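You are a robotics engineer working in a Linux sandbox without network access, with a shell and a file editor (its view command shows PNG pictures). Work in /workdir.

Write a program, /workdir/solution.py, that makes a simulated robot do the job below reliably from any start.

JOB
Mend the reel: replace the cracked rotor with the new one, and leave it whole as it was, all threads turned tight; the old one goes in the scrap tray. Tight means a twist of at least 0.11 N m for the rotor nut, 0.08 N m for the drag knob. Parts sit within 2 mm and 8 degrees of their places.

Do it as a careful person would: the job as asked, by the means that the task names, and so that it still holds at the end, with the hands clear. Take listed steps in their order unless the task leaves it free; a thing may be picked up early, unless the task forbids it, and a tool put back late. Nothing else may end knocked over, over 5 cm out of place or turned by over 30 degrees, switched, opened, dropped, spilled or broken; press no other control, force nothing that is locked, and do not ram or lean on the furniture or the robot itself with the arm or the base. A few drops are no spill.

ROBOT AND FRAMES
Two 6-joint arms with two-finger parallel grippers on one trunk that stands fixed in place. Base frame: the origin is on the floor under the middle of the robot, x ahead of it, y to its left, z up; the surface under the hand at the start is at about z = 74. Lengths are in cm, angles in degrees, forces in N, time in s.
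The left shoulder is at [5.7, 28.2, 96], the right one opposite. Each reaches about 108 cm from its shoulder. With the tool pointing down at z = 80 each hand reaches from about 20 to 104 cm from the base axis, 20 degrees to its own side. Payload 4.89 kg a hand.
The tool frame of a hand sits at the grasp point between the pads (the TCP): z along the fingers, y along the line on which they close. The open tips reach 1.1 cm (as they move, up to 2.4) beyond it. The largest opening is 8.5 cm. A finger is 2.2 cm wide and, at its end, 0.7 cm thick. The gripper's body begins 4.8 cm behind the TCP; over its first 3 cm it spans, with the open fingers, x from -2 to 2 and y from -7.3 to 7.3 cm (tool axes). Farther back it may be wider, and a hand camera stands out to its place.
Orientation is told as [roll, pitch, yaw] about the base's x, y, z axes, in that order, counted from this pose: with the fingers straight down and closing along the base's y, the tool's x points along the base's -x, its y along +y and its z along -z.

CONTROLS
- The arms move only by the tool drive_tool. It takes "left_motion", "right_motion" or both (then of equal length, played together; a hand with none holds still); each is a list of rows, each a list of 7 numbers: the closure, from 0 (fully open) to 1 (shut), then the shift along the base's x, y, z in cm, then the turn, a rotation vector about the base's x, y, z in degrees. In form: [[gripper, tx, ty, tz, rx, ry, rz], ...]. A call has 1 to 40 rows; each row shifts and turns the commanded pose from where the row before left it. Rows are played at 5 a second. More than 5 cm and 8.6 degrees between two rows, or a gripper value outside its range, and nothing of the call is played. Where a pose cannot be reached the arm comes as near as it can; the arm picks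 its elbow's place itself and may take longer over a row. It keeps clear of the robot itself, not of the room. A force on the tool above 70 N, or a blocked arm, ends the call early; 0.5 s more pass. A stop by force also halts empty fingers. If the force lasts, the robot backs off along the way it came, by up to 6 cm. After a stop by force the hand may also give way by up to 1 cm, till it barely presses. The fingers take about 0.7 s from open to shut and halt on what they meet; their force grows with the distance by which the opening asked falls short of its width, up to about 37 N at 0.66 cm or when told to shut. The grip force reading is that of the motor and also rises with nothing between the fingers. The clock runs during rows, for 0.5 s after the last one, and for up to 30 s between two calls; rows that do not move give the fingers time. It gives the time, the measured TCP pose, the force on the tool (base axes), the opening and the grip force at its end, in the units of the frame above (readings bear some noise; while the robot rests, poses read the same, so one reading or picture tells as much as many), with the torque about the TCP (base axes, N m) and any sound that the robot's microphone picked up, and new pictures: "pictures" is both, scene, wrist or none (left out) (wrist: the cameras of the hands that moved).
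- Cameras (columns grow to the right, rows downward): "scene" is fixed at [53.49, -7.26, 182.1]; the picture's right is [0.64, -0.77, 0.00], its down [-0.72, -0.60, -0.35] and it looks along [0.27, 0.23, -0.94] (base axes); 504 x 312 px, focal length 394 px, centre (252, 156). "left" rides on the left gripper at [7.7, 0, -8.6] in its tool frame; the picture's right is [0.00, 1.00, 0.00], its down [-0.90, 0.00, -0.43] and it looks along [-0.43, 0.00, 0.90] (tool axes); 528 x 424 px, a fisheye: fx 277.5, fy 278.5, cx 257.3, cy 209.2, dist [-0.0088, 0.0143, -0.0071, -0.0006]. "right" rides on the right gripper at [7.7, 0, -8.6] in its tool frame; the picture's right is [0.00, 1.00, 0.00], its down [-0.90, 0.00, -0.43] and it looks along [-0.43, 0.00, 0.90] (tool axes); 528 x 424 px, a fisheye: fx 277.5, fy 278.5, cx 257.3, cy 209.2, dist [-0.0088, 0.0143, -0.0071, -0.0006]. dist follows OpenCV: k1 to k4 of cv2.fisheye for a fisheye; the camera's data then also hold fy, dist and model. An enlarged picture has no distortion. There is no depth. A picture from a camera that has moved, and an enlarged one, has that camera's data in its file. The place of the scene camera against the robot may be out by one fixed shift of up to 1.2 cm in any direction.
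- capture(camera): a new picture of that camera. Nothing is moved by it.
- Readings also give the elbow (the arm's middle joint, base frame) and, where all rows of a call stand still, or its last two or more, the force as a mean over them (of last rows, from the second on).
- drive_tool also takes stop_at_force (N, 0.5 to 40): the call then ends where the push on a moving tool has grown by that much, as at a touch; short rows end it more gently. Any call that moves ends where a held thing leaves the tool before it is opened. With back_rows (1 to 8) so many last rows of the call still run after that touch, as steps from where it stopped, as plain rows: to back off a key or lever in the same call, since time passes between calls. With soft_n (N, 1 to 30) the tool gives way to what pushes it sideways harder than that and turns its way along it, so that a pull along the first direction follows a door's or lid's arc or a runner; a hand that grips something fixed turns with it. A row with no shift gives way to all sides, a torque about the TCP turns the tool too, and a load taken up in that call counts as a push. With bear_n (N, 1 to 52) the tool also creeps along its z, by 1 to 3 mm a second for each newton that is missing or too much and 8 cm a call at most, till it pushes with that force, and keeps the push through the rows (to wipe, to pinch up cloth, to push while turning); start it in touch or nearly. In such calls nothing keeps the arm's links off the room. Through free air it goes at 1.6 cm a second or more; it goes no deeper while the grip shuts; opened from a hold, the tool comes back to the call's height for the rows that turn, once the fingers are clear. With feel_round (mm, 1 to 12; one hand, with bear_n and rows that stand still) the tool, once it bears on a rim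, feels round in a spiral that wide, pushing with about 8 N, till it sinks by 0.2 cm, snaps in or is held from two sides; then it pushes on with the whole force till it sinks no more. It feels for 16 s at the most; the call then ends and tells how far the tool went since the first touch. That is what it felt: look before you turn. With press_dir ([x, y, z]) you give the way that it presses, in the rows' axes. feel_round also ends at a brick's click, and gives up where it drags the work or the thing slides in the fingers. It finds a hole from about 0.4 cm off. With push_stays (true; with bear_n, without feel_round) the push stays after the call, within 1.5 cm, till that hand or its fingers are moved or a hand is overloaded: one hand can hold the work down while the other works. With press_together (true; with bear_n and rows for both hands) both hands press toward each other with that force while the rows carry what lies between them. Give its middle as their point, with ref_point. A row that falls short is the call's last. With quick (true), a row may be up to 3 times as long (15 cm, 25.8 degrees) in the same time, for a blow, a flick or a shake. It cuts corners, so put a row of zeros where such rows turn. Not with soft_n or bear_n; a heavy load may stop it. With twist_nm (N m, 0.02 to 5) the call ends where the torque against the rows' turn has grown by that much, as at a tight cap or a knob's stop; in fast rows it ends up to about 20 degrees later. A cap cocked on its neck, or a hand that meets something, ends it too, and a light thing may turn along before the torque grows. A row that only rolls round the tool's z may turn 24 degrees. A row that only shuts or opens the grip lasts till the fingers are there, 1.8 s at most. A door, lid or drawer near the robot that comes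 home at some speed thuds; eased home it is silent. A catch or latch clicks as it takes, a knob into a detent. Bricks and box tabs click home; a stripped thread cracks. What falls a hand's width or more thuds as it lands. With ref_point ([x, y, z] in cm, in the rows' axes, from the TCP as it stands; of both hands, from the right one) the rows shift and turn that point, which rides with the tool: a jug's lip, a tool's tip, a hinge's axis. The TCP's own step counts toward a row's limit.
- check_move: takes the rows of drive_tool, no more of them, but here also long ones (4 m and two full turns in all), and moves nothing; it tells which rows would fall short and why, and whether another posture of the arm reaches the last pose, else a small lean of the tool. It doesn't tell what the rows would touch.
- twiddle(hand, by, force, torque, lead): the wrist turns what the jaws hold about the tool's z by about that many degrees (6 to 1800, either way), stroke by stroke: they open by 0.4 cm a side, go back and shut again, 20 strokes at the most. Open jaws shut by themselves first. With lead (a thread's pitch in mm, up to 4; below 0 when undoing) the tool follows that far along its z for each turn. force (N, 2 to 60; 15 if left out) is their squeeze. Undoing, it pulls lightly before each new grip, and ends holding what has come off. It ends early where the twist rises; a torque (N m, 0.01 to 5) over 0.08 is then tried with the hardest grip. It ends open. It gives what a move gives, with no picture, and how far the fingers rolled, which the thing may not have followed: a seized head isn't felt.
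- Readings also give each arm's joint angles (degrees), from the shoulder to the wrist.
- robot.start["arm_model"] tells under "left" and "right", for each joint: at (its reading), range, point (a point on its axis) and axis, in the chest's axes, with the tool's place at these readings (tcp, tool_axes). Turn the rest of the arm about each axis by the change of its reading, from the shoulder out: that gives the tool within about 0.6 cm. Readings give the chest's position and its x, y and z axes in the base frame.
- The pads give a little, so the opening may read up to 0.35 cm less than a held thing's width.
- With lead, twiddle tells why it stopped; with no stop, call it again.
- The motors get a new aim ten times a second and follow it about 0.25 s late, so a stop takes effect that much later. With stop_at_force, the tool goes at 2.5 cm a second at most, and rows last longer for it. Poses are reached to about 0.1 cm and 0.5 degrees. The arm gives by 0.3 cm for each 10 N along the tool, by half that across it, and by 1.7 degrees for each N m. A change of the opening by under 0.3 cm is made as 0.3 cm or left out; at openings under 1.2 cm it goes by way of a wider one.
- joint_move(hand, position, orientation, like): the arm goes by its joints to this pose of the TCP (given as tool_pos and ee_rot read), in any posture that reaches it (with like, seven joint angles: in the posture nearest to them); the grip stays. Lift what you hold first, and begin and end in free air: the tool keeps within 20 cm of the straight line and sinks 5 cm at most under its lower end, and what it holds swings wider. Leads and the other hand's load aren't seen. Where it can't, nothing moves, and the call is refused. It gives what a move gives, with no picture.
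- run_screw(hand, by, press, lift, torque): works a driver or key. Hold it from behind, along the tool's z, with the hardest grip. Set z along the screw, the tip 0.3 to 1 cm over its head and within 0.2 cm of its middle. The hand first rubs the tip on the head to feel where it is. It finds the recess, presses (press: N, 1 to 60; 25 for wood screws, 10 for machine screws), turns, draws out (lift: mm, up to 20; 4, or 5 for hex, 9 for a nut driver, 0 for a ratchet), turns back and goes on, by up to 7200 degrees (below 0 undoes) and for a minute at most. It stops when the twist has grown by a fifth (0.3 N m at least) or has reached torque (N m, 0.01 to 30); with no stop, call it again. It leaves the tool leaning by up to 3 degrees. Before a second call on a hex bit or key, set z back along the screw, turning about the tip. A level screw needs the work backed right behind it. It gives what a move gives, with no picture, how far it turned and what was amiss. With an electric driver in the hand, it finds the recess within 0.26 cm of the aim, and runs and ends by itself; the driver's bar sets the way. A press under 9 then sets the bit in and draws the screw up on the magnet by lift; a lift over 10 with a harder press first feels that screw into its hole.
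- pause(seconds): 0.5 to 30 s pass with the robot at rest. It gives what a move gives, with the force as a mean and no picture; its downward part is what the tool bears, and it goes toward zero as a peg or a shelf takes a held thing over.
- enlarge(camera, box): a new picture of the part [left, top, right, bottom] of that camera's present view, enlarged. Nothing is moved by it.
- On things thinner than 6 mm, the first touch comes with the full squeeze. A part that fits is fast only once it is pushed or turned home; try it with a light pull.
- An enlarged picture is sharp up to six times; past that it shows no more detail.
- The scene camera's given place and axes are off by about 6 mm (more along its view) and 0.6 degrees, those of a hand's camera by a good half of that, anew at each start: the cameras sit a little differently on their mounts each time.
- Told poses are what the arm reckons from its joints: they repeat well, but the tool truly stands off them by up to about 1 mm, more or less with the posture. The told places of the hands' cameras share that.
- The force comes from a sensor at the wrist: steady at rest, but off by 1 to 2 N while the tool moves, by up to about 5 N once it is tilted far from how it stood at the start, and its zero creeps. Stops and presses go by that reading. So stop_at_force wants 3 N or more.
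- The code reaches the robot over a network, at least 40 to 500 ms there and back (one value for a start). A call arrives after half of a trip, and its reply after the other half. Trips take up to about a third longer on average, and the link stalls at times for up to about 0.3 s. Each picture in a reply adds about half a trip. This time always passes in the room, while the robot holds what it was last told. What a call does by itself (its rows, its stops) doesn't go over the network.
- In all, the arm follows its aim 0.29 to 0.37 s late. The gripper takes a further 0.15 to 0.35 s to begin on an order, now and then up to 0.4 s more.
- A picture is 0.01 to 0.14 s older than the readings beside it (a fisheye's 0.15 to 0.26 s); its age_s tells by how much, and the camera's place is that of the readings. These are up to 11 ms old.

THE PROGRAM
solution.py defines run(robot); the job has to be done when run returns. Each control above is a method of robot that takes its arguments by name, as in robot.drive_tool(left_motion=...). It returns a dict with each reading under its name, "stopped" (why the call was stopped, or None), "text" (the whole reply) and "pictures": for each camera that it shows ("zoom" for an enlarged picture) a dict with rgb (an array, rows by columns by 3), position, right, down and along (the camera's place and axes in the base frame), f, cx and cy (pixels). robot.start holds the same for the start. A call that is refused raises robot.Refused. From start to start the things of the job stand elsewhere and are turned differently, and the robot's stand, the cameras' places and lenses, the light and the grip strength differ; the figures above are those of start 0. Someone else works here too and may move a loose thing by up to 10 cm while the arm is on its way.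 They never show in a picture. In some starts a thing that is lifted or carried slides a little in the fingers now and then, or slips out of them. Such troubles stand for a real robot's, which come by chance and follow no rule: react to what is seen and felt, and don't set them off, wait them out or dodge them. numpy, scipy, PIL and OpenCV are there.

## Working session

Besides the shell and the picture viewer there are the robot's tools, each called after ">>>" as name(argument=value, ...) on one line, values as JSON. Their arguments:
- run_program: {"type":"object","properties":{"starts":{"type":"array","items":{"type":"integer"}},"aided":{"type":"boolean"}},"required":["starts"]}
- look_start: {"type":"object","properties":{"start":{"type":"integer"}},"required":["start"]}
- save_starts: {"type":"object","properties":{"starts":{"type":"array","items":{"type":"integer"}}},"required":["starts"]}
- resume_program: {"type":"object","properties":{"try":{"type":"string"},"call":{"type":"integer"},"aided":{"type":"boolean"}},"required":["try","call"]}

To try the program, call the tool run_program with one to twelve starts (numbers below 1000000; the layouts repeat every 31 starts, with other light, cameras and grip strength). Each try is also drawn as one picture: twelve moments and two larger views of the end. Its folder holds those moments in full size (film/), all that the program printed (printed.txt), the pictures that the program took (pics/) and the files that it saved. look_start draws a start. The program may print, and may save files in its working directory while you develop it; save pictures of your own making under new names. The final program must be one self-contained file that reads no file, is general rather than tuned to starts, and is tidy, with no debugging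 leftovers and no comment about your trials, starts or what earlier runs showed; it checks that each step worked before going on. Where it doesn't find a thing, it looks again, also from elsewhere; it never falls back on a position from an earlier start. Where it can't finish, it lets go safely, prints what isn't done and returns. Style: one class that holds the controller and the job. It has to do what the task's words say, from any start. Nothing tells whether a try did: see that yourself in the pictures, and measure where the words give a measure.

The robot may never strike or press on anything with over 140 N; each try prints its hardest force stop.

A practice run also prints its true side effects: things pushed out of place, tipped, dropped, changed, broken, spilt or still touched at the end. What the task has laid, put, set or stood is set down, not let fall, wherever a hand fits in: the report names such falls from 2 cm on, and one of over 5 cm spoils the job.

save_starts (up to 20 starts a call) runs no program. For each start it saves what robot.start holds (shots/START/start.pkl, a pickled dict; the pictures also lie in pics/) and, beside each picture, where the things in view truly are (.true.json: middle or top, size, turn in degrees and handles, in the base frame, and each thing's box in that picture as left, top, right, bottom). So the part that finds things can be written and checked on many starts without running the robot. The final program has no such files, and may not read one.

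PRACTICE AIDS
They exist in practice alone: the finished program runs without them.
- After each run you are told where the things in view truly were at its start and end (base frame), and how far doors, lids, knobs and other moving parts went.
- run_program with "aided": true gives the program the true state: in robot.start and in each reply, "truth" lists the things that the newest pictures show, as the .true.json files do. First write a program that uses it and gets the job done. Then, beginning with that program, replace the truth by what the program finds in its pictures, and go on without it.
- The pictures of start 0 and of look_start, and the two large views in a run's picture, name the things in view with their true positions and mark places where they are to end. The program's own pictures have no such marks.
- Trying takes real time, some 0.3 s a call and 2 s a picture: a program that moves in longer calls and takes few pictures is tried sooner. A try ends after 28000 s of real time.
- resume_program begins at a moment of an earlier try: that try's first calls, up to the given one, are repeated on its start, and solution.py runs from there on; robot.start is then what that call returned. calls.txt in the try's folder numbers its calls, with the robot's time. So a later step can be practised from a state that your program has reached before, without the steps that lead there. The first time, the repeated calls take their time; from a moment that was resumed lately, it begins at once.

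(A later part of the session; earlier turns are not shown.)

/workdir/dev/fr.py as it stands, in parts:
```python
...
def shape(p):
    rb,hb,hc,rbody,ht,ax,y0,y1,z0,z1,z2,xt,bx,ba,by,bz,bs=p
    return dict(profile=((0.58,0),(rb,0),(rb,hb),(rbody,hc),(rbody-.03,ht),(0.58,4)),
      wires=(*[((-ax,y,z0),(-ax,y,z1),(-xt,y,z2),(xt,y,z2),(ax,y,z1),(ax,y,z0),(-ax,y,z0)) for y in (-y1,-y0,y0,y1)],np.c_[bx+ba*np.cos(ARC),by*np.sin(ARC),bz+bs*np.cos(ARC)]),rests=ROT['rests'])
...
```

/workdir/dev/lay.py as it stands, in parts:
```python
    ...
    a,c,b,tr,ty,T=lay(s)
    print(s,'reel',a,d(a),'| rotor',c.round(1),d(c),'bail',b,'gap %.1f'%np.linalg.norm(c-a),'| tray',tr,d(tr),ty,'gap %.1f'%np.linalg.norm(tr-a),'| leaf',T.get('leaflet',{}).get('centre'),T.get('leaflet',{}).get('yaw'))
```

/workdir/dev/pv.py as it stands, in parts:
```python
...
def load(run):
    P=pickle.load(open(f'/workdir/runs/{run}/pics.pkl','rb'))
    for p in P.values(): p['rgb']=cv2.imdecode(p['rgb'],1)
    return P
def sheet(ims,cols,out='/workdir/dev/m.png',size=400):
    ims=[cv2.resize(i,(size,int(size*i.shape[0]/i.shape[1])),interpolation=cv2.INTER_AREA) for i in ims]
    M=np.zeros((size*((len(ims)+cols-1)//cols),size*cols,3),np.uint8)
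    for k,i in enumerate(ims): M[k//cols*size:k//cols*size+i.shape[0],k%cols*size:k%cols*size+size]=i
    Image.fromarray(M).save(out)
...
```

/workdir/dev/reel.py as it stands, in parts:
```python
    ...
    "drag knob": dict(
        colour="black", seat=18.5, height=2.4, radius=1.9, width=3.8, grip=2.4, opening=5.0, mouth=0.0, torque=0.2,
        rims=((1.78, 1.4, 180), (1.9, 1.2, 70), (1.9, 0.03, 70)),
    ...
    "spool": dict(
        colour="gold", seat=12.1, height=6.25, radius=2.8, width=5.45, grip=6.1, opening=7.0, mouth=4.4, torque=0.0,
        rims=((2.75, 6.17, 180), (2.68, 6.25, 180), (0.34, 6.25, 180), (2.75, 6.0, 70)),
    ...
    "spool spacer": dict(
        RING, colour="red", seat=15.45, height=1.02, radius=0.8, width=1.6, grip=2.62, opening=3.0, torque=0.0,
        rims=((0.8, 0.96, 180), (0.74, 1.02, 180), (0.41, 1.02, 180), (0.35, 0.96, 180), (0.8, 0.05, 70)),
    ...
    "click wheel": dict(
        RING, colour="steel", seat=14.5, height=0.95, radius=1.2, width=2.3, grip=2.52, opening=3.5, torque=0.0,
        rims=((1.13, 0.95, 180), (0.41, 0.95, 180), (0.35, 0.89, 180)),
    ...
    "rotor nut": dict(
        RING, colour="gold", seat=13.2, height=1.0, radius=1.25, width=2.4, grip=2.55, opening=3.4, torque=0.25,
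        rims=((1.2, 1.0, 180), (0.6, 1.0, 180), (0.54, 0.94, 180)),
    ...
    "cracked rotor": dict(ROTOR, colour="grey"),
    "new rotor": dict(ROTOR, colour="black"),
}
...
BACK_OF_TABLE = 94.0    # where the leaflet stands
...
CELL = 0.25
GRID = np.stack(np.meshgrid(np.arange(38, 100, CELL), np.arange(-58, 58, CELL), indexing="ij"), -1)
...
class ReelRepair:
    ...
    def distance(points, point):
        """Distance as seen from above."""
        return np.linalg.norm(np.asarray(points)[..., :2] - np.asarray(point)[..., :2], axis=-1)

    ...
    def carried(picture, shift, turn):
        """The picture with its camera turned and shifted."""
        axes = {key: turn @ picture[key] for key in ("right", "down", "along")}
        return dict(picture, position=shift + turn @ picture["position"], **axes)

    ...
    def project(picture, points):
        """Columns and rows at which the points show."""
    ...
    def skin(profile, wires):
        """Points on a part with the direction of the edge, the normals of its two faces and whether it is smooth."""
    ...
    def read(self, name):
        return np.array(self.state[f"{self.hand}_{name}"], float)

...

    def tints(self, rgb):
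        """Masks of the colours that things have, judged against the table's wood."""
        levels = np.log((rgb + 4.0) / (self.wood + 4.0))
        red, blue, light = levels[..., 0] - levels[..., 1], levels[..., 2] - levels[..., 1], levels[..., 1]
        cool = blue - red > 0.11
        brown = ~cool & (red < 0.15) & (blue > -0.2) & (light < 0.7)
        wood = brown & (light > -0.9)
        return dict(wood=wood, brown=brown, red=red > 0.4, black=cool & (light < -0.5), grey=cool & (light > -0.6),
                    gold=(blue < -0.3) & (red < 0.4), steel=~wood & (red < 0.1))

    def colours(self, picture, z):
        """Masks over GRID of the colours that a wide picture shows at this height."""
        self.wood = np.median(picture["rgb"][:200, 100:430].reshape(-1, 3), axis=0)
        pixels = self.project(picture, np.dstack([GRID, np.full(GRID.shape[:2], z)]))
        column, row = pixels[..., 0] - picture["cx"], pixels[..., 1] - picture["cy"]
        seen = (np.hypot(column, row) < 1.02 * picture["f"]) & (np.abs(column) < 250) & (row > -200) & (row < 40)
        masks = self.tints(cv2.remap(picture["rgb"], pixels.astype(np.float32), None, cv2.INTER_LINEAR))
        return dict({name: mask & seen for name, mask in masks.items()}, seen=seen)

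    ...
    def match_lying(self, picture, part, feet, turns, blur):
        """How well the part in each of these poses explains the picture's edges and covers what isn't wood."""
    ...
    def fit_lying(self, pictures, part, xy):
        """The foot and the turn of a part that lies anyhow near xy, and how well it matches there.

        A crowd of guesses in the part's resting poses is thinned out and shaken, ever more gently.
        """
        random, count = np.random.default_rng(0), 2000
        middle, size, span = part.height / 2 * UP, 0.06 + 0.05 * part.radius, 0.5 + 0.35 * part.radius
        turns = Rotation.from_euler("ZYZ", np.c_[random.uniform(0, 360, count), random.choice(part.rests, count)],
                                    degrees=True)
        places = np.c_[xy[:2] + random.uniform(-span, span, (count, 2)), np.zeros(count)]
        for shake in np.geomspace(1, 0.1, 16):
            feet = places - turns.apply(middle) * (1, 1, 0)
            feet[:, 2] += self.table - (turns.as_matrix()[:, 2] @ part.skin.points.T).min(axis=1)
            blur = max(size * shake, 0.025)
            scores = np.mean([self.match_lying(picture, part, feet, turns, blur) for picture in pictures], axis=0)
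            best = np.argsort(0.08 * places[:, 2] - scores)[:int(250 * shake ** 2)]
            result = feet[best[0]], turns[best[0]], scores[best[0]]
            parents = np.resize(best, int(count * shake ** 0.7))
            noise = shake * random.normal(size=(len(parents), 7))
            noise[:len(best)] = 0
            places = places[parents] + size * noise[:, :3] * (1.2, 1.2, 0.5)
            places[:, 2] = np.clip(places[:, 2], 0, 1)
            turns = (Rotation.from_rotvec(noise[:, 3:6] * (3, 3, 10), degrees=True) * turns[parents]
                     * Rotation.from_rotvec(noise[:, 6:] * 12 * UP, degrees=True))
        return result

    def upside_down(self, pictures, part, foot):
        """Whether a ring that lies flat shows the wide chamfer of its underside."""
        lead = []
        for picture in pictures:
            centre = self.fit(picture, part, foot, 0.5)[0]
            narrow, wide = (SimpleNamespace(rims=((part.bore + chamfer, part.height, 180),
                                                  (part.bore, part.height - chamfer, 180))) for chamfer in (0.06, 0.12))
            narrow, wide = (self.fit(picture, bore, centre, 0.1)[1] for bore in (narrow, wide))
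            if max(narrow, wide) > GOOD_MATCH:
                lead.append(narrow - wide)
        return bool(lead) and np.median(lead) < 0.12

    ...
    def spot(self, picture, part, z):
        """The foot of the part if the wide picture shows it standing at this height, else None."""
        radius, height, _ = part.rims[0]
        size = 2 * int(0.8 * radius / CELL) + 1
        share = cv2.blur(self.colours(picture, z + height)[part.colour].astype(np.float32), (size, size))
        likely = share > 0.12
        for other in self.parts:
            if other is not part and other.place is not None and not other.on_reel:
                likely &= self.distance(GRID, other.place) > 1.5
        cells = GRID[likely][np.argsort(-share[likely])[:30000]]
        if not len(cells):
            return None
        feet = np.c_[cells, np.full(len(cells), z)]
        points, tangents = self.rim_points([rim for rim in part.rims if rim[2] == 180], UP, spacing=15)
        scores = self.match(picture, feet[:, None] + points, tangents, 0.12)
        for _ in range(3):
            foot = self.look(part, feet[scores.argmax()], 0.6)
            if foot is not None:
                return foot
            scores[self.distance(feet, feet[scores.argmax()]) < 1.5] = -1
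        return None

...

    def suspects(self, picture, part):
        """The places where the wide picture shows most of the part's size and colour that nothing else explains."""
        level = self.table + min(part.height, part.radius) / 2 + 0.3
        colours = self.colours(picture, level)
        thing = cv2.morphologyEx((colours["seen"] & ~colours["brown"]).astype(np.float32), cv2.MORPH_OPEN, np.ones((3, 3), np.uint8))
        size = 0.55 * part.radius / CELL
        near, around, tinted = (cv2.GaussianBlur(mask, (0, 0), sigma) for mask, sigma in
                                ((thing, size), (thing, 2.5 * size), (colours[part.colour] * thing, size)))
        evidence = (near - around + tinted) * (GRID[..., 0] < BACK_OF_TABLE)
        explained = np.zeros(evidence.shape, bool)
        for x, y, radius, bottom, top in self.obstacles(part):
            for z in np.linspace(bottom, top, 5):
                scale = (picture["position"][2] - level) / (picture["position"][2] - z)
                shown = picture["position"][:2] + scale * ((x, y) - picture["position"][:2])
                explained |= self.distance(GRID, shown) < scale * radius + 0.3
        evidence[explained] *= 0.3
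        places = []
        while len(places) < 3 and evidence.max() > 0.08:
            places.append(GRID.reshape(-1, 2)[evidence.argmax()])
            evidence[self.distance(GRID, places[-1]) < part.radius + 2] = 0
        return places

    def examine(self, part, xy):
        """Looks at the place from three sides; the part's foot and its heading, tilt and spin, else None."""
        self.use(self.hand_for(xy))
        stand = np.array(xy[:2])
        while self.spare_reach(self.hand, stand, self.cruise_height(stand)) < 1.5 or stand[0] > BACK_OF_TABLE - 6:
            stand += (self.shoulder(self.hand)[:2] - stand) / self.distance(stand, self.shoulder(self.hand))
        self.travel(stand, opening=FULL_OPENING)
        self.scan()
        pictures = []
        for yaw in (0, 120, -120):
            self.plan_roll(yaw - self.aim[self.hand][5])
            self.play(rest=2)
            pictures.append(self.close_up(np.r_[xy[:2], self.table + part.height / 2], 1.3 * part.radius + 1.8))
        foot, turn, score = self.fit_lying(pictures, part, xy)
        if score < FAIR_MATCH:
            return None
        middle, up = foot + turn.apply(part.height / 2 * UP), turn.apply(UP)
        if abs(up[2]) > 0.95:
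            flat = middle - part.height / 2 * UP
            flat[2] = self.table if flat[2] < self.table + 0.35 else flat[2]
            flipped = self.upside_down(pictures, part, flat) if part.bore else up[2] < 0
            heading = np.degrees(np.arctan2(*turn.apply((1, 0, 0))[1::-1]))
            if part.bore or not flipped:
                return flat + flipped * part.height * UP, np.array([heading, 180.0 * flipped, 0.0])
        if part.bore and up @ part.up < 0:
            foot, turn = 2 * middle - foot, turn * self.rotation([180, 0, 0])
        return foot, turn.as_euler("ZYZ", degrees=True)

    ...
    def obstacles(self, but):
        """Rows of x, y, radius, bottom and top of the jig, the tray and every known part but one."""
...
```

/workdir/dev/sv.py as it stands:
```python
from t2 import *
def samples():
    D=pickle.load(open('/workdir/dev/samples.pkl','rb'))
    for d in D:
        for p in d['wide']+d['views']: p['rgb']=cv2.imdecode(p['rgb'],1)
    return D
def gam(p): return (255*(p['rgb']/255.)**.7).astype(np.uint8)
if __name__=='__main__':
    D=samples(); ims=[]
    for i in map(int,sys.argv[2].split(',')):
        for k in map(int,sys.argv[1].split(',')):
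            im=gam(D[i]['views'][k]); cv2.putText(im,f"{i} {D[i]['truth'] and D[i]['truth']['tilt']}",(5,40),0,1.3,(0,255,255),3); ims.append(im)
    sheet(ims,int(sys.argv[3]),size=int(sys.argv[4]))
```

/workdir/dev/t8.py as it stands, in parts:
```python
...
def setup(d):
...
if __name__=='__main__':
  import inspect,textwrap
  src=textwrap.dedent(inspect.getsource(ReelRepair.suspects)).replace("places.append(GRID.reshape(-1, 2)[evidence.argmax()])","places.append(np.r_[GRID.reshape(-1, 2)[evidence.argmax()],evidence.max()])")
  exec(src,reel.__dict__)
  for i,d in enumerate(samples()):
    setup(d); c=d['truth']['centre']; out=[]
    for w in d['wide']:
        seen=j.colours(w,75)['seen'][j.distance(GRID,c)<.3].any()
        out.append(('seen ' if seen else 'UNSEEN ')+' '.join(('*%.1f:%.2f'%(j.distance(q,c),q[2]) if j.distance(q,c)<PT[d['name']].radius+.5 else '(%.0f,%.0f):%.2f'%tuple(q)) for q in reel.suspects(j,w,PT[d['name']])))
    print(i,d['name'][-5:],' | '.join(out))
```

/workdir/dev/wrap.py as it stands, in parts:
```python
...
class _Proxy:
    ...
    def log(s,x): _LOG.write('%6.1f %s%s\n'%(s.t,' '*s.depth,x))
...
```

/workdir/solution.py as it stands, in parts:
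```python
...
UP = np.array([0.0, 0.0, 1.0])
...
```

View /workdir/dev/m.png

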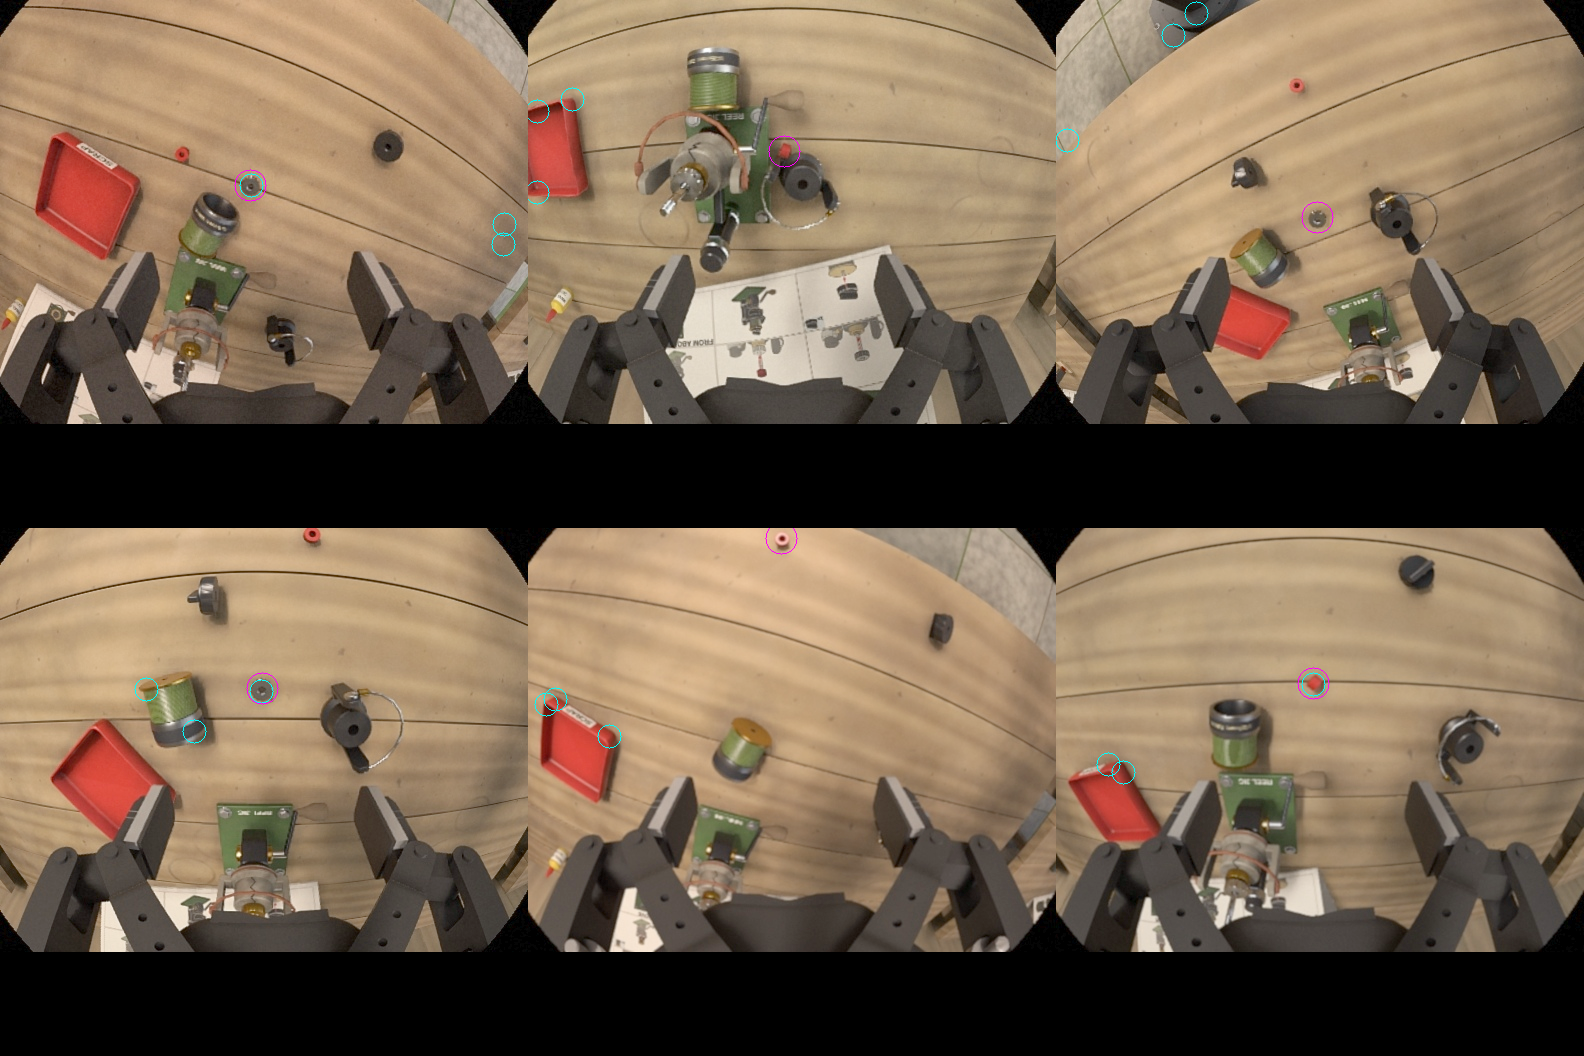

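```bash
cd /workdir/dev; cat > t9.py <<'E'
from t8 import *
import time
D=samples(); res=pickle.load(open('poses.pkl','rb'))
def sil(pic,p,f,R):
    n=24*len(p.profile); pts=f+R.apply(p.skin.points[:n]); mid=pts.mean(0)
    T=j.tints(cv2.blur(pic['rgb'],(4,4))); out=[]
    masks=[]
    for sc in (0.9,1.1,1.4):
        m=np.zeros(pic['rgb'].shape[:2],np.uint8); cv2.fillConvexPoly(m,cv2.convexHull(j.project(pic,mid+sc*(pts-mid)).astype(np.int32)),1); masks.append(m>0)
    ins=masks[0]; ar=masks[2]&~masks[1]
    th=~T['brown']
    return [(m[ins].mean(),m[ar].mean() if ar.any() else 0) for m in (th,T[p.colour]&th)]
if __name__=='__main__':
  for i,d in enumerate(D):
    p=PT[d['name']]; j.colours(d['wide'][1],74); pics=[d['views'][k] for k in (0,3,4)]
    f,R=res[i]; s=np.mean([j.match_lying(pic,p,f[None],Rotation.concatenate([R]),.025)[0] for pic in pics])
    print(i,d['name'][-5:],'%.2f'%s,np.mean([sil(pic,p,f,R) for pic in pics],0).round(2).tolist())
E
python3 t9.py | sort -k2,2 -s
```

```text
1  knob 0.56 [[0.89, 0.03], [0.17, 0.0]]
3  knob 0.50 [[0.98, 0.11], [0.97, 0.1]]
9  knob 0.49 [[0.97, 0.02], [0.86, 0.0]]
19  knob 0.40 [[0.78, 0.07], [0.68, 0.04]]
22  knob 0.45 [[0.84, 0.01], [0.83, 0.0]]
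28  knob 0.49 [[0.97, 0.0], [0.68, 0.0]]
33  knob 0.30 [[0.77, 0.05], [0.6, 0.01]]
37  knob 0.40 [[0.83, 0.05], [0.79, 0.04]]
8 pacer 0.61 [[0.98, 0.06], [0.93, 0.01]]
11 pacer 0.52 [[0.96, 0.44], [0.71, 0.08]]
17 pacer 0.62 [[0.99, 0.11], [0.97, 0.04]]
24 pacer 0.90 [[0.97, 0.1], [0.8, 0.0]]
29 pacer 0.90 [[0.99, 0.02], [0.84, 0.0]]
35 pacer 0.69 [[0.99, 0.02], [0.96, 0.0]]
6 r nut 0.72 [[0.88, 0.03], [0.67, 0.0]]
13 r nut 0.45 [[0.94, 0.05], [0.9, 0.03]]
25 r nut 0.76 [[0.85, 0.04], [0.71, 0.01]]
30 r nut 0.78 [[0.88, 0.03], [0.71, 0.01]]
39 r nut 0.59 [[0.89, 0.01], [0.83, 0.0]]
7 rotor 0.39 [[0.83, 0.29], [0.66, 0.28]]
14 rotor 0.45 [[0.97, 0.3], [0.81, 0.18]]
15 rotor 0.44 [[0.92, 0.2], [0.82, 0.19]]
26 rotor 0.48 [[0.82, 0.3], [0.69, 0.22]]
27 rotor 0.39 [[0.78, 0.28], [0.64, 0.26]]
31 rotor 0.44 [[0.89, 0.26], [0.72, 0.15]]
32 rotor 0.34 [[0.84, 0.39], [0.71, 0.12]]
36 rotor 0.34 [[0.69, 0.28], [0.59, 0.26]]
40 rotor 0.48 [[0.96, 0.25], [0.81, 0.13]]
41 rotor 0.37 [[0.83, 0.29], [0.66, 0.23]]
0 spool 0.45 [[0.94, 0.02], [0.37, 0.0]]
2 spool 0.46 [[0.93, 0.17], [0.28, 0.0]]
4 spool 0.42 [[0.94, 0.19], [0.31, 0.0]]
10 spool 0.41 [[0.93, 0.28], [0.33, 0.01]]
16 spool 0.39 [[0.93, 0.02], [0.32, 0.0]]
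20 spool 0.44 [[0.95, 0.02], [0.3, 0.0]]
23 spool 0.40 [[0.94, 0.02], [0.33, 0.0]]
34 spool 0.39 [[0.93, 0.02], [0.37, 0.0]]
38 spool 0.45 [[0.95, 0.02], [0.34, 0.01]]
42 spool 0.38 [[0.93, 0.09], [0.26, 0.0]]
5 wheel 0.50 [[0.89, 0.07], [0.88, 0.05]]
12 wheel 0.28 [[0.74, 0.0], [0.74, 0.0]]
18 wheel 0.33 [[0.8, 0.05], [0.8, 0.05]]
21 wheel 0.49 [[0.89, 0.0], [0.88, 0.0]]
```

```bash
cd /workdir/dev; cat > t10.py <<'E'
from t9 import *
def crop(w,c,r):
    # pinhole close-up from a wide picture
    a=c-w['position']; dist=np.linalg.norm(a); a/=dist; rt=w['right']-a*(w['right']@a); rt/=np.linalg.norm(rt); dn=np.cross(a,rt)
    n=320; f=n/2*dist/r; v,u=np.mgrid[:n,:n]-n/2
    P=w['position']+a*f+u[...,None]*rt+v[...,None]*dn
    rgb=cv2.remap(w['rgb'],j.project(w,P).astype(np.float32),None,cv2.INTER_CUBIC)
    return dict(rgb=rgb,position=w['position'],right=rt,down=dn,along=a,f=f,cx=n/2,cy=n/2)
if __name__=='__main__':
  ims=[]
  for i,d in enumerate(D):
    setup(d); p=PT[d['name']]; w=d['wide'][1]; c=d['truth']['centre']
    for q in [q for q in j.suspects(w,p) if j.distance(q,c)>p.radius+1.5][:1]:
        pics=[crop(w,np.r_[q,74+p.height/2],1.3*p.radius+1.8)]
        f,R,s=j.fit_lying(pics,p,q); S=np.array(sil(pics[0],p,f,R)); mid=f+R.apply(p.height/2*UP)
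        o=j.obstacles(p); ins=(j.distance(o,mid)-o[:,2])[o[:,3]<mid[2]].min()
        print(i,d['name'][-5:],q,'%.2f'%s,S.round(2).tolist(),'contrast %.2f'%(S[0,0]-S[0,1]),'gap %.1f'%ins,flush=True)
        im=gam(pics[0]); cv2.putText(im,f"{i} {d['name'][-5:]} {s:.2f}",(5,40),0,1.2,(0,255,255),3); ims.append(im)
  sheet(ims,9,size=170)
E
time python3 t10.py
```

```text
0 spool [66.5  20.75] 0.00 [[0.25, 0.01], [0.0, 0.01]] contrast 0.24 gap -0.8
1  knob [56.75 41.75] 0.20 [[0.87, 0.7], [0.0, 0.0]] contrast 0.17 gap 17.0
2 spool [70.   50.25] 0.49 [[0.99, 0.93], [0.0, 0.0]] contrast 0.06 gap 6.0
3  knob [62.5 51. ] 0.55 [[0.97, 0.72], [0.0, 0.0]] contrast 0.24 gap 33.9
4 spool [84.75 46.5 ] 0.44 [[0.95, 0.82], [0.0, 0.0]] contrast 0.13 gap 22.8
5 wheel [79.75 51.25] 0.35 [[0.99, 0.85], [0.99, 0.83]] contrast 0.14 gap 27.4
6 r nut [65.75 29.  ] 0.36 [[0.31, 0.39], [0.09, 0.03]] contrast -0.08 gap 12.5
7 rotor [61.25 57.75] 0.31 [[0.93, 0.91], [0.06, 0.21]] contrast 0.02 gap 40.1
8 pacer [50.   -2.75] 0.84 [[1.0, 0.97], [0.0, 0.0]] contrast 0.03 gap -1.3
10 spool [ 74.75 -30.75] 0.23 [[0.84, 0.29], [0.0, 0.0]] contrast 0.55 gap -1.4
11 pacer [ 74. -17.] 0.56 [[1.0, 0.82], [0.97, 0.61]] contrast 0.18 gap -0.0
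12 wheel [51.  11.5] 0.58 [[0.96, 0.58], [0.96, 0.54]] contrast 0.37 gap -0.3
13 r nut [ 86.5 -33. ] 0.40 [[1.0, 0.96], [0.0, 0.0]] contrast 0.04 gap 1.8
15 rotor [72.25  2.75] 0.37 [[0.71, 0.45], [0.07, 0.33]] contrast 0.26 gap -1.3
16 spool [ 78. -16.] 0.54 [[1.0, 0.76], [0.0, 0.0]] contrast 0.24 gap -0.9
17 pacer [ 78.25 -15.75] 0.43 [[1.0, 0.77], [1.0, 0.62]] contrast 0.23 gap 2.1
18 wheel [67.75  3.75] 0.63 [[0.98, 0.57], [0.98, 0.56]] contrast 0.41 gap 0.4
20 spool [71.75 -2.75] 0.47 [[1.0, 0.58], [0.0, 0.0]] contrast 0.42 gap -0.7
21 wheel [72.5   8.25] 0.75 [[1.0, 0.96], [1.0, 0.96]] contrast 0.04 gap 0.4
23 spool [ 70.25 -10.  ] 0.44 [[1.0, 0.72], [0.0, 0.0]] contrast 0.28 gap -1.0
24 pacer [44.  15.5] 0.29 [[1.0, 0.73], [0.0, 0.0]] contrast 0.26 gap 10.9
25 r nut [63.25 12.  ] 0.61 [[0.99, 0.66], [0.72, 0.27]] contrast 0.34 gap -0.1
26 rotor [61.25  1.5 ] 0.27 [[0.8, 0.55], [0.73, 0.52]] contrast 0.25 gap 5.1
27 rotor [68.25  8.5 ] 0.36 [[0.96, 0.4], [0.14, 0.2]] contrast 0.56 gap -2.7
28  knob [64.75 25.25] 0.50 [[0.95, 0.46], [0.93, 0.27]] contrast 0.49 gap -2.1
29 pacer [62.5 20. ] 0.46 [[0.84, 0.64], [0.0, 0.0]] contrast 0.20 gap -3.5
30 r nut [74.75  8.25] 0.38 [[1.0, 0.7], [1.0, 0.67]] contrast 0.30 gap 2.0
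31 rotor [55.5 -3. ] -0.09 [[0.37, 0.0], [0.03, 0.0]] contrast 0.37 gap 1.2
32 rotor [76.5   6.25] 0.40 [[0.93, 0.52], [0.63, 0.26]] contrast 0.41 gap -2.2
33  knob [77.5  44.25] 0.45 [[0.94, 0.39], [0.9, 0.26]] contrast 0.55 gap -2.6
34 spool [ 75.5  -28.75] 0.33 [[0.96, 0.42], [0.0, 0.0]] contrast 0.53 gap -0.3
35 pacer [63.25  4.5 ] 0.59 [[0.99, 0.65], [0.0, 0.0]] contrast 0.35 gap -0.1
36 rotor [62.    3.75] 0.34 [[0.92, 0.38], [0.1, 0.22]] contrast 0.54 gap -2.1
38 spool [ 64.25 -21.75] 0.33 [[0.96, 0.34], [0.0, 0.0]] contrast 0.63 gap -0.1
39 r nut [66.5 49. ] 0.26 [[0.41, 0.49], [0.0, 0.0]] contrast -0.08 gap 36.6
40 rotor [76.5   6.25] 0.31 [[0.74, 0.45], [0.48, 0.08]] contrast 0.29 gap -1.1
41 rotor [59.75  5.  ] 0.46 [[0.95, 0.94], [0.35, 0.57]] contrast 0.01 gap -1.0
42 spool [80.   57.75] 0.15 [[0.84, 0.53], [0.0, 0.0]] contrast 0.31 gap 25.6
real	0m44.712s
user	1m10.268s
sys	0m6.875s
```

View /workdir/dev/m.png

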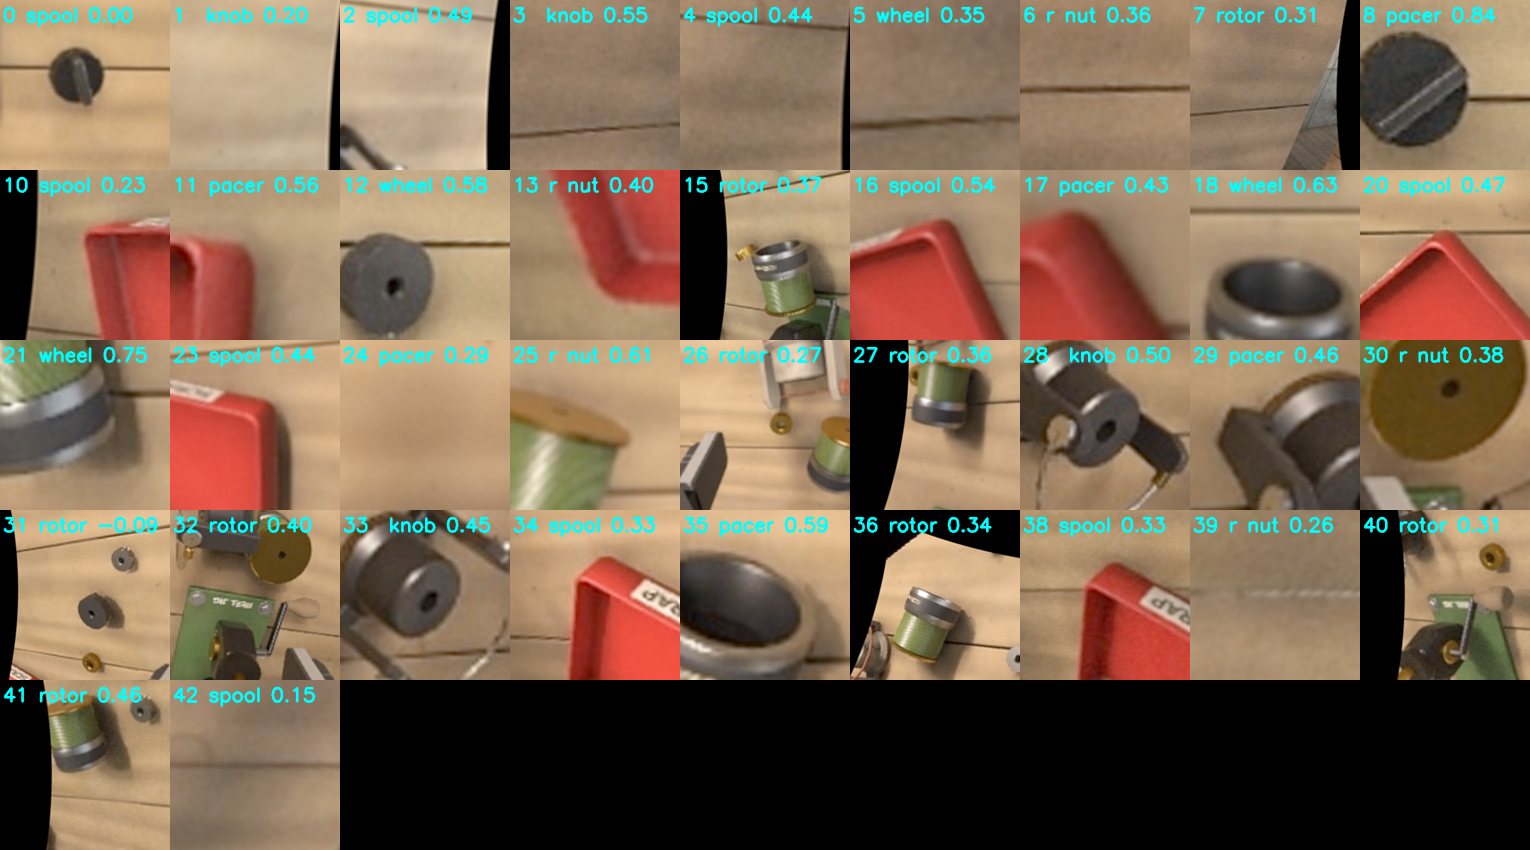

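```bash
cd /workdir/dev; python3 - <<'E'
s=open('reel.py').read()
a=s.index('    def suspects(self'); b=s.index('    def examine(self')
s=s[:a]+'''    def suspects(self, picture, part):
        """Evidence and place of the three blobs in a wide picture that have most of the part's size and colour."""
        level, eye = self.table + 0.4 * part.height + 0.3, picture["position"]
        colours = self.colours(picture, level)
        thing = (colours["seen"] & ~colours["brown"] & (GRID[..., 0] < BACK_OF_TABLE)).astype(np.uint8)
        thing = cv2.morphologyEx(thing, cv2.MORPH_OPEN, np.ones((3, 3), np.uint8))
        _, blobs, sizes, _ = cv2.connectedComponentsWithStats(thing)
        explained = sizes[blobs, cv2.CC_STAT_AREA] > 14 * (part.radius / CELL) ** 2
        for x, y, radius, bottom, top in self.obstacles(part):
            for z in np.linspace(bottom, top, 5):
                scale = (eye[2] - level) / (eye[2] - z)
                explained |= self.distance(GRID, eye[:2] + scale * ((x, y) - eye[:2])) < scale * radius + 0.3
        weight, size = thing * np.where(explained, 0.3, 1.0), 0.55 * part.radius / CELL
        tinted = weight * np.any([colours[colour] for colour in part.colours], axis=0)
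        evidence = cv2.GaussianBlur(weight + tinted, (0, 0), size) - cv2.GaussianBlur(weight, (0, 0), 2.5 * size)
        evidence *= np.interp(self.distance(GRID, eye), (20, 55), (1.0, 0.2))
        found = []
        while len(found) < 3 and evidence.max() > 0.1:
            found.append((evidence.max(), GRID.reshape(-1, 2)[evidence.argmax()]))
            evidence[self.distance(GRID, found[-1][1]) < part.radius + 2] = 0
        return found

'''+s[b:]
for c,n in (('"black", seat=18.5','("black", "grey"), seat=18.5'),('"gold", seat=12.1','("gold", "green", "grey", "black"), seat=12.1'),('"red", seat','("red",), seat'),('"steel", seat','("steel",), seat'),('"gold", seat=13.2','("gold",), seat=13.2'),('"grey")','("grey",))'),('"black")','("black",))'),('"gold",\n','("gold",),\n')):
    assert s.count('colour='+c)==1,c
    s=s.replace('colour='+c,'colours='+n)
s=s.replace('[part.colour].astype','[part.colours[0]].astype')
s=s.replace('''gold=(blue < -0.3) & (red < 0.4), steel''','''gold=(blue < -0.3) & (red < 0.4), green=red < -0.2, steel''')
open('reel.py','w').write(s)
s=open('t8.py').read()
s=s[:s.index("  import inspect")]+'''  for i,d in enumerate(samples()):
    setup(d); c=d['truth']['centre']; out=[]
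    for w in d['wide']:
        seen=j.colours(w,75)['seen'][j.distance(GRID,c)<.3].any()
        out.append(('' if seen else 'UNSEEN ')+' '.join(('*%.1f:%.2f'%(j.distance(q,c),e) if j.distance(q,c)<PT[d['name']].radius+.5 else '(%.0f,%.0f):%.2f'%(*q,e)) for e,q in j.suspects(w,PT[d['name']])[:2]))
    print(i,d['name'][-5:],' | '.join(out))
'''
open('t8.py','w').write(s)
E
python3 t8.py | sort -s -k2,2
```

```text
1  knob UNSEEN (47,48):0.82 (52,54):0.61 | *0.7:1.36 (57,42):0.10
3  knob *0.3:1.24 (86,30):0.64 | *0.3:1.26 (62,51):0.78
9  knob *0.4:1.27 | *0.3:1.25
19  knob *0.6:0.92 (72,26):0.42 | *0.5:1.08
22  knob UNSEEN (72,38):0.30 (69,35):0.24 | *0.5:1.30
28  knob *0.4:1.36 (64,23):0.43 | *0.2:1.35 (64,25):0.31
33  knob *0.2:0.87 (75,41):0.20 | *0.3:0.80 (79,3):0.41
37  knob *0.3:1.20 (69,1):0.41 | *0.6:1.10
8 pacer *0.2:1.30 (50,21):0.31 | *0.2:1.37 (50,-3):0.11
11 pacer UNSEEN (74,-18):0.29 (77,-18):0.26 | *0.1:0.36 (74,-18):0.29
17 pacer *0.0:1.42 (77,-16):0.28 | *0.0:1.38 (78,-16):0.26
24 pacer *0.5:0.70 (70,-11):0.28 | *0.2:1.39 (44,15):0.49
29 pacer *0.2:1.41 (50,22):0.30 | *0.2:1.43 (62,20):0.12
35 pacer *0.2:1.36 (75,-28):0.16 | *0.2:1.41 (63,4):0.13
6 r nut *0.1:1.15 (69,-10):0.25 | *0.1:1.09 (65,-3):0.16
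13 r nut UNSEEN (52,10):0.17 (64,6):0.13 | *0.1:1.15 (77,4):0.29
25 r nut *0.1:1.23 (64,11):0.39 | *0.1:1.13 (63,8):0.32
30 r nut *0.4:1.14 (70,5):0.39 | *0.4:1.13 (71,4):0.37
39 r nut *0.3:1.17 (54,2):0.26 | *0.3:1.09 (66,48):0.19
7 rotor *0.6:0.49 (72,4):0.21 | *0.6:0.59 (61,56):0.28
14 rotor *1.0:0.59 | *1.0:0.61
15 rotor *0.9:0.59 (75,5):0.17 | *1.8:0.78 (74,4):0.17
26 rotor *0.9:0.70 (61,10):0.12 | *1.1:0.76
27 rotor UNSEEN *2.9:0.33 (66,9):0.17 | *1.0:0.54 (66,9):0.17
31 rotor *1.4:0.58 | *1.3:0.63
32 rotor *5.0:0.23 *2.9:0.14 | *1.2:0.61 (80,6):0.19
36 rotor UNSEEN (65,3):0.14 | *1.3:0.63 (82,8):0.17
40 rotor *1.2:0.59 (78,6):0.19 | *1.6:0.72 (79,8):0.17
41 rotor *1.1:0.58 (58,5):0.18 | *1.3:0.59 (58,5):0.14
0 spool *1.4:1.31 (62,12):0.72 | *1.1:1.34 (61,12):0.40
2 spool *1.9:1.25 (48,46):0.79 | *1.9:1.21 (69,49):0.75
4 spool *0.9:1.30 (80,46):0.42 | *0.3:1.36 (83,44):0.58
10 spool *1.8:1.13 (52,10):0.24 | (85,13):0.36 (79,4):0.36
16 spool *0.8:1.30 (75,2):0.30 | *0.6:1.32 (76,3):0.45
20 spool *1.0:1.35 (71,25):0.32 | *1.3:1.32 (66,5):0.44
23 spool *1.0:1.34 (61,10):0.49 | *1.0:1.35 (61,10):0.31
34 spool *0.5:1.26 (68,0):0.40 | *0.5:1.28 (69,2):0.45
38 spool *0.9:1.34 (53,4):0.34 | *1.2:1.36 (53,4):0.55
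42 spool *0.6:1.38 (71,13):0.53 | *0.6:1.40 (78,57):0.54
5 wheel *0.3:1.23 (55,20):0.42 | *0.0:1.30 (51,6):0.54
12 wheel *0.4:0.89 (52,10):0.45 | *0.4:0.99 (52,10):0.43
18 wheel *0.4:0.86 (54,23):0.45 | *0.4:0.98 (54,23):0.45
21 wheel *0.1:1.10 (58,10):0.42 | *0.1:1.33 (58,10):0.43
```

```bash
cd /workdir/dev; python3 - <<'E'
s=open('reel.py').read()
def rep(a,b,n=1):
    global s
    assert s.count(a)==n,(a,s.count(a)); s=s.replace(a,b)
a=s.index('    def tints(self'); b=s.index('    def colours(self')
s=s[:a]+'''    def tints(self, rgb):
        """Masks of the colours that things have, judged against the table's wood."""
        levels = np.log((rgb + 4.0) / (self.wood + 4.0))
        red, blue, light = levels[..., 0] - levels[..., 1], levels[..., 2] - levels[..., 1], levels[..., 1]
        cool = blue - red > 0.11
        brown = ~cool & (red < 0.15) & (blue > -0.2) & (light < 0.7)
        wood, green = brown & (light > -0.9), (red < -0.2) & (blue < 0.15)
        return dict(wood=wood, brown=brown, green=green, red=red > 0.4, gold=(blue < -0.3) & (red < 0.4),
                    black=cool & ~green & (light < -0.5), grey=cool & ~green & (light > -0.6),
                    steel=~wood & ~green & (red < 0.1))

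'''+s[b:]
rep('''    def upside_down(self''','''    def stands_out(self, picture, part, foot, turn):
        """How much more of the part's colours there is within its outline than round it."""
        tints = self.tints(cv2.blur(picture["rgb"], (4, 4)))
        tinted = np.any([tints[colour] for colour in part.colours], axis=0)
        outline = cv2.convexHull(self.project(picture, foot + turn.apply(part.skin.points)).astype(np.int32))
        inside = cv2.fillConvexPoly(np.zeros(tinted.shape, np.uint8), outline, 1)
        away = cv2.distanceTransform(1 - inside, cv2.DIST_L2, 3) / np.sqrt(inside.sum() + 1)
        shares = [(tinted & mask).sum() / (mask.sum() + 1) for mask in (inside > 0, (away > 0.05) & (away < 0.25))]
        return shares[0] - shares[1]

    def upside_down(self''')
rep("0.06 + 0.05 * part.radius, 0.5 + 0.35 * part.radius","0.06 + 0.05 * part.radius, min(0.4 + part.radius / 2, 2.2)")
open('reel.py','w').write(s)
E
cat > t9b.py <<'E'
from t10 import *
import collections
T=collections.defaultdict(list)
for i,d in enumerate(D):
    p=PT[d['name']]; j.colours(d['wide'][1],74); pics=[d['views'][k] for k in (0,3,4)]
    T[p.name].append('%.2f'%np.mean([j.stands_out(pic,p,*res[i]) for pic in pics]))
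for k in T: print(k,*T[k])
d=D[10]; w=d['wide'][1]; j.colours(w,74)
ims=[]
for i in (10,11,1,12,14,32):
    j.colours(D[i]['wide'][1],74); v=D[i]['views'][0]; t=j.tints(cv2.blur(v['rgb'],(4,4))); m=np.zeros_like(v['rgb'])
    for k,c in dict(steel=(0,120,255),black=(60,60,60),grey=(200,200,200),green=(0,200,0),gold=(255,200,0),red=(255,0,0)).items(): m[t[k]]=c
    ims+=[gam(v),m]
sheet(ims,6,size=250)
E
python3 t9b.py
```

```text
spool 0.84 0.75 0.70 0.60 0.84 0.84 0.82 0.85 0.87 0.79
drag knob 0.80 0.81 0.90 0.66 0.76 0.89 0.57 0.72
click wheel 0.81 0.67 0.57 0.82
rotor nut 0.65 0.80 0.70 0.70 0.79
new rotor 0.45 0.52 0.44 0.48 0.43 0.34
spool spacer 0.86 0.60 0.86 0.79 0.83 0.89
cracked rotor 0.47 0.46 0.42 0.47
```

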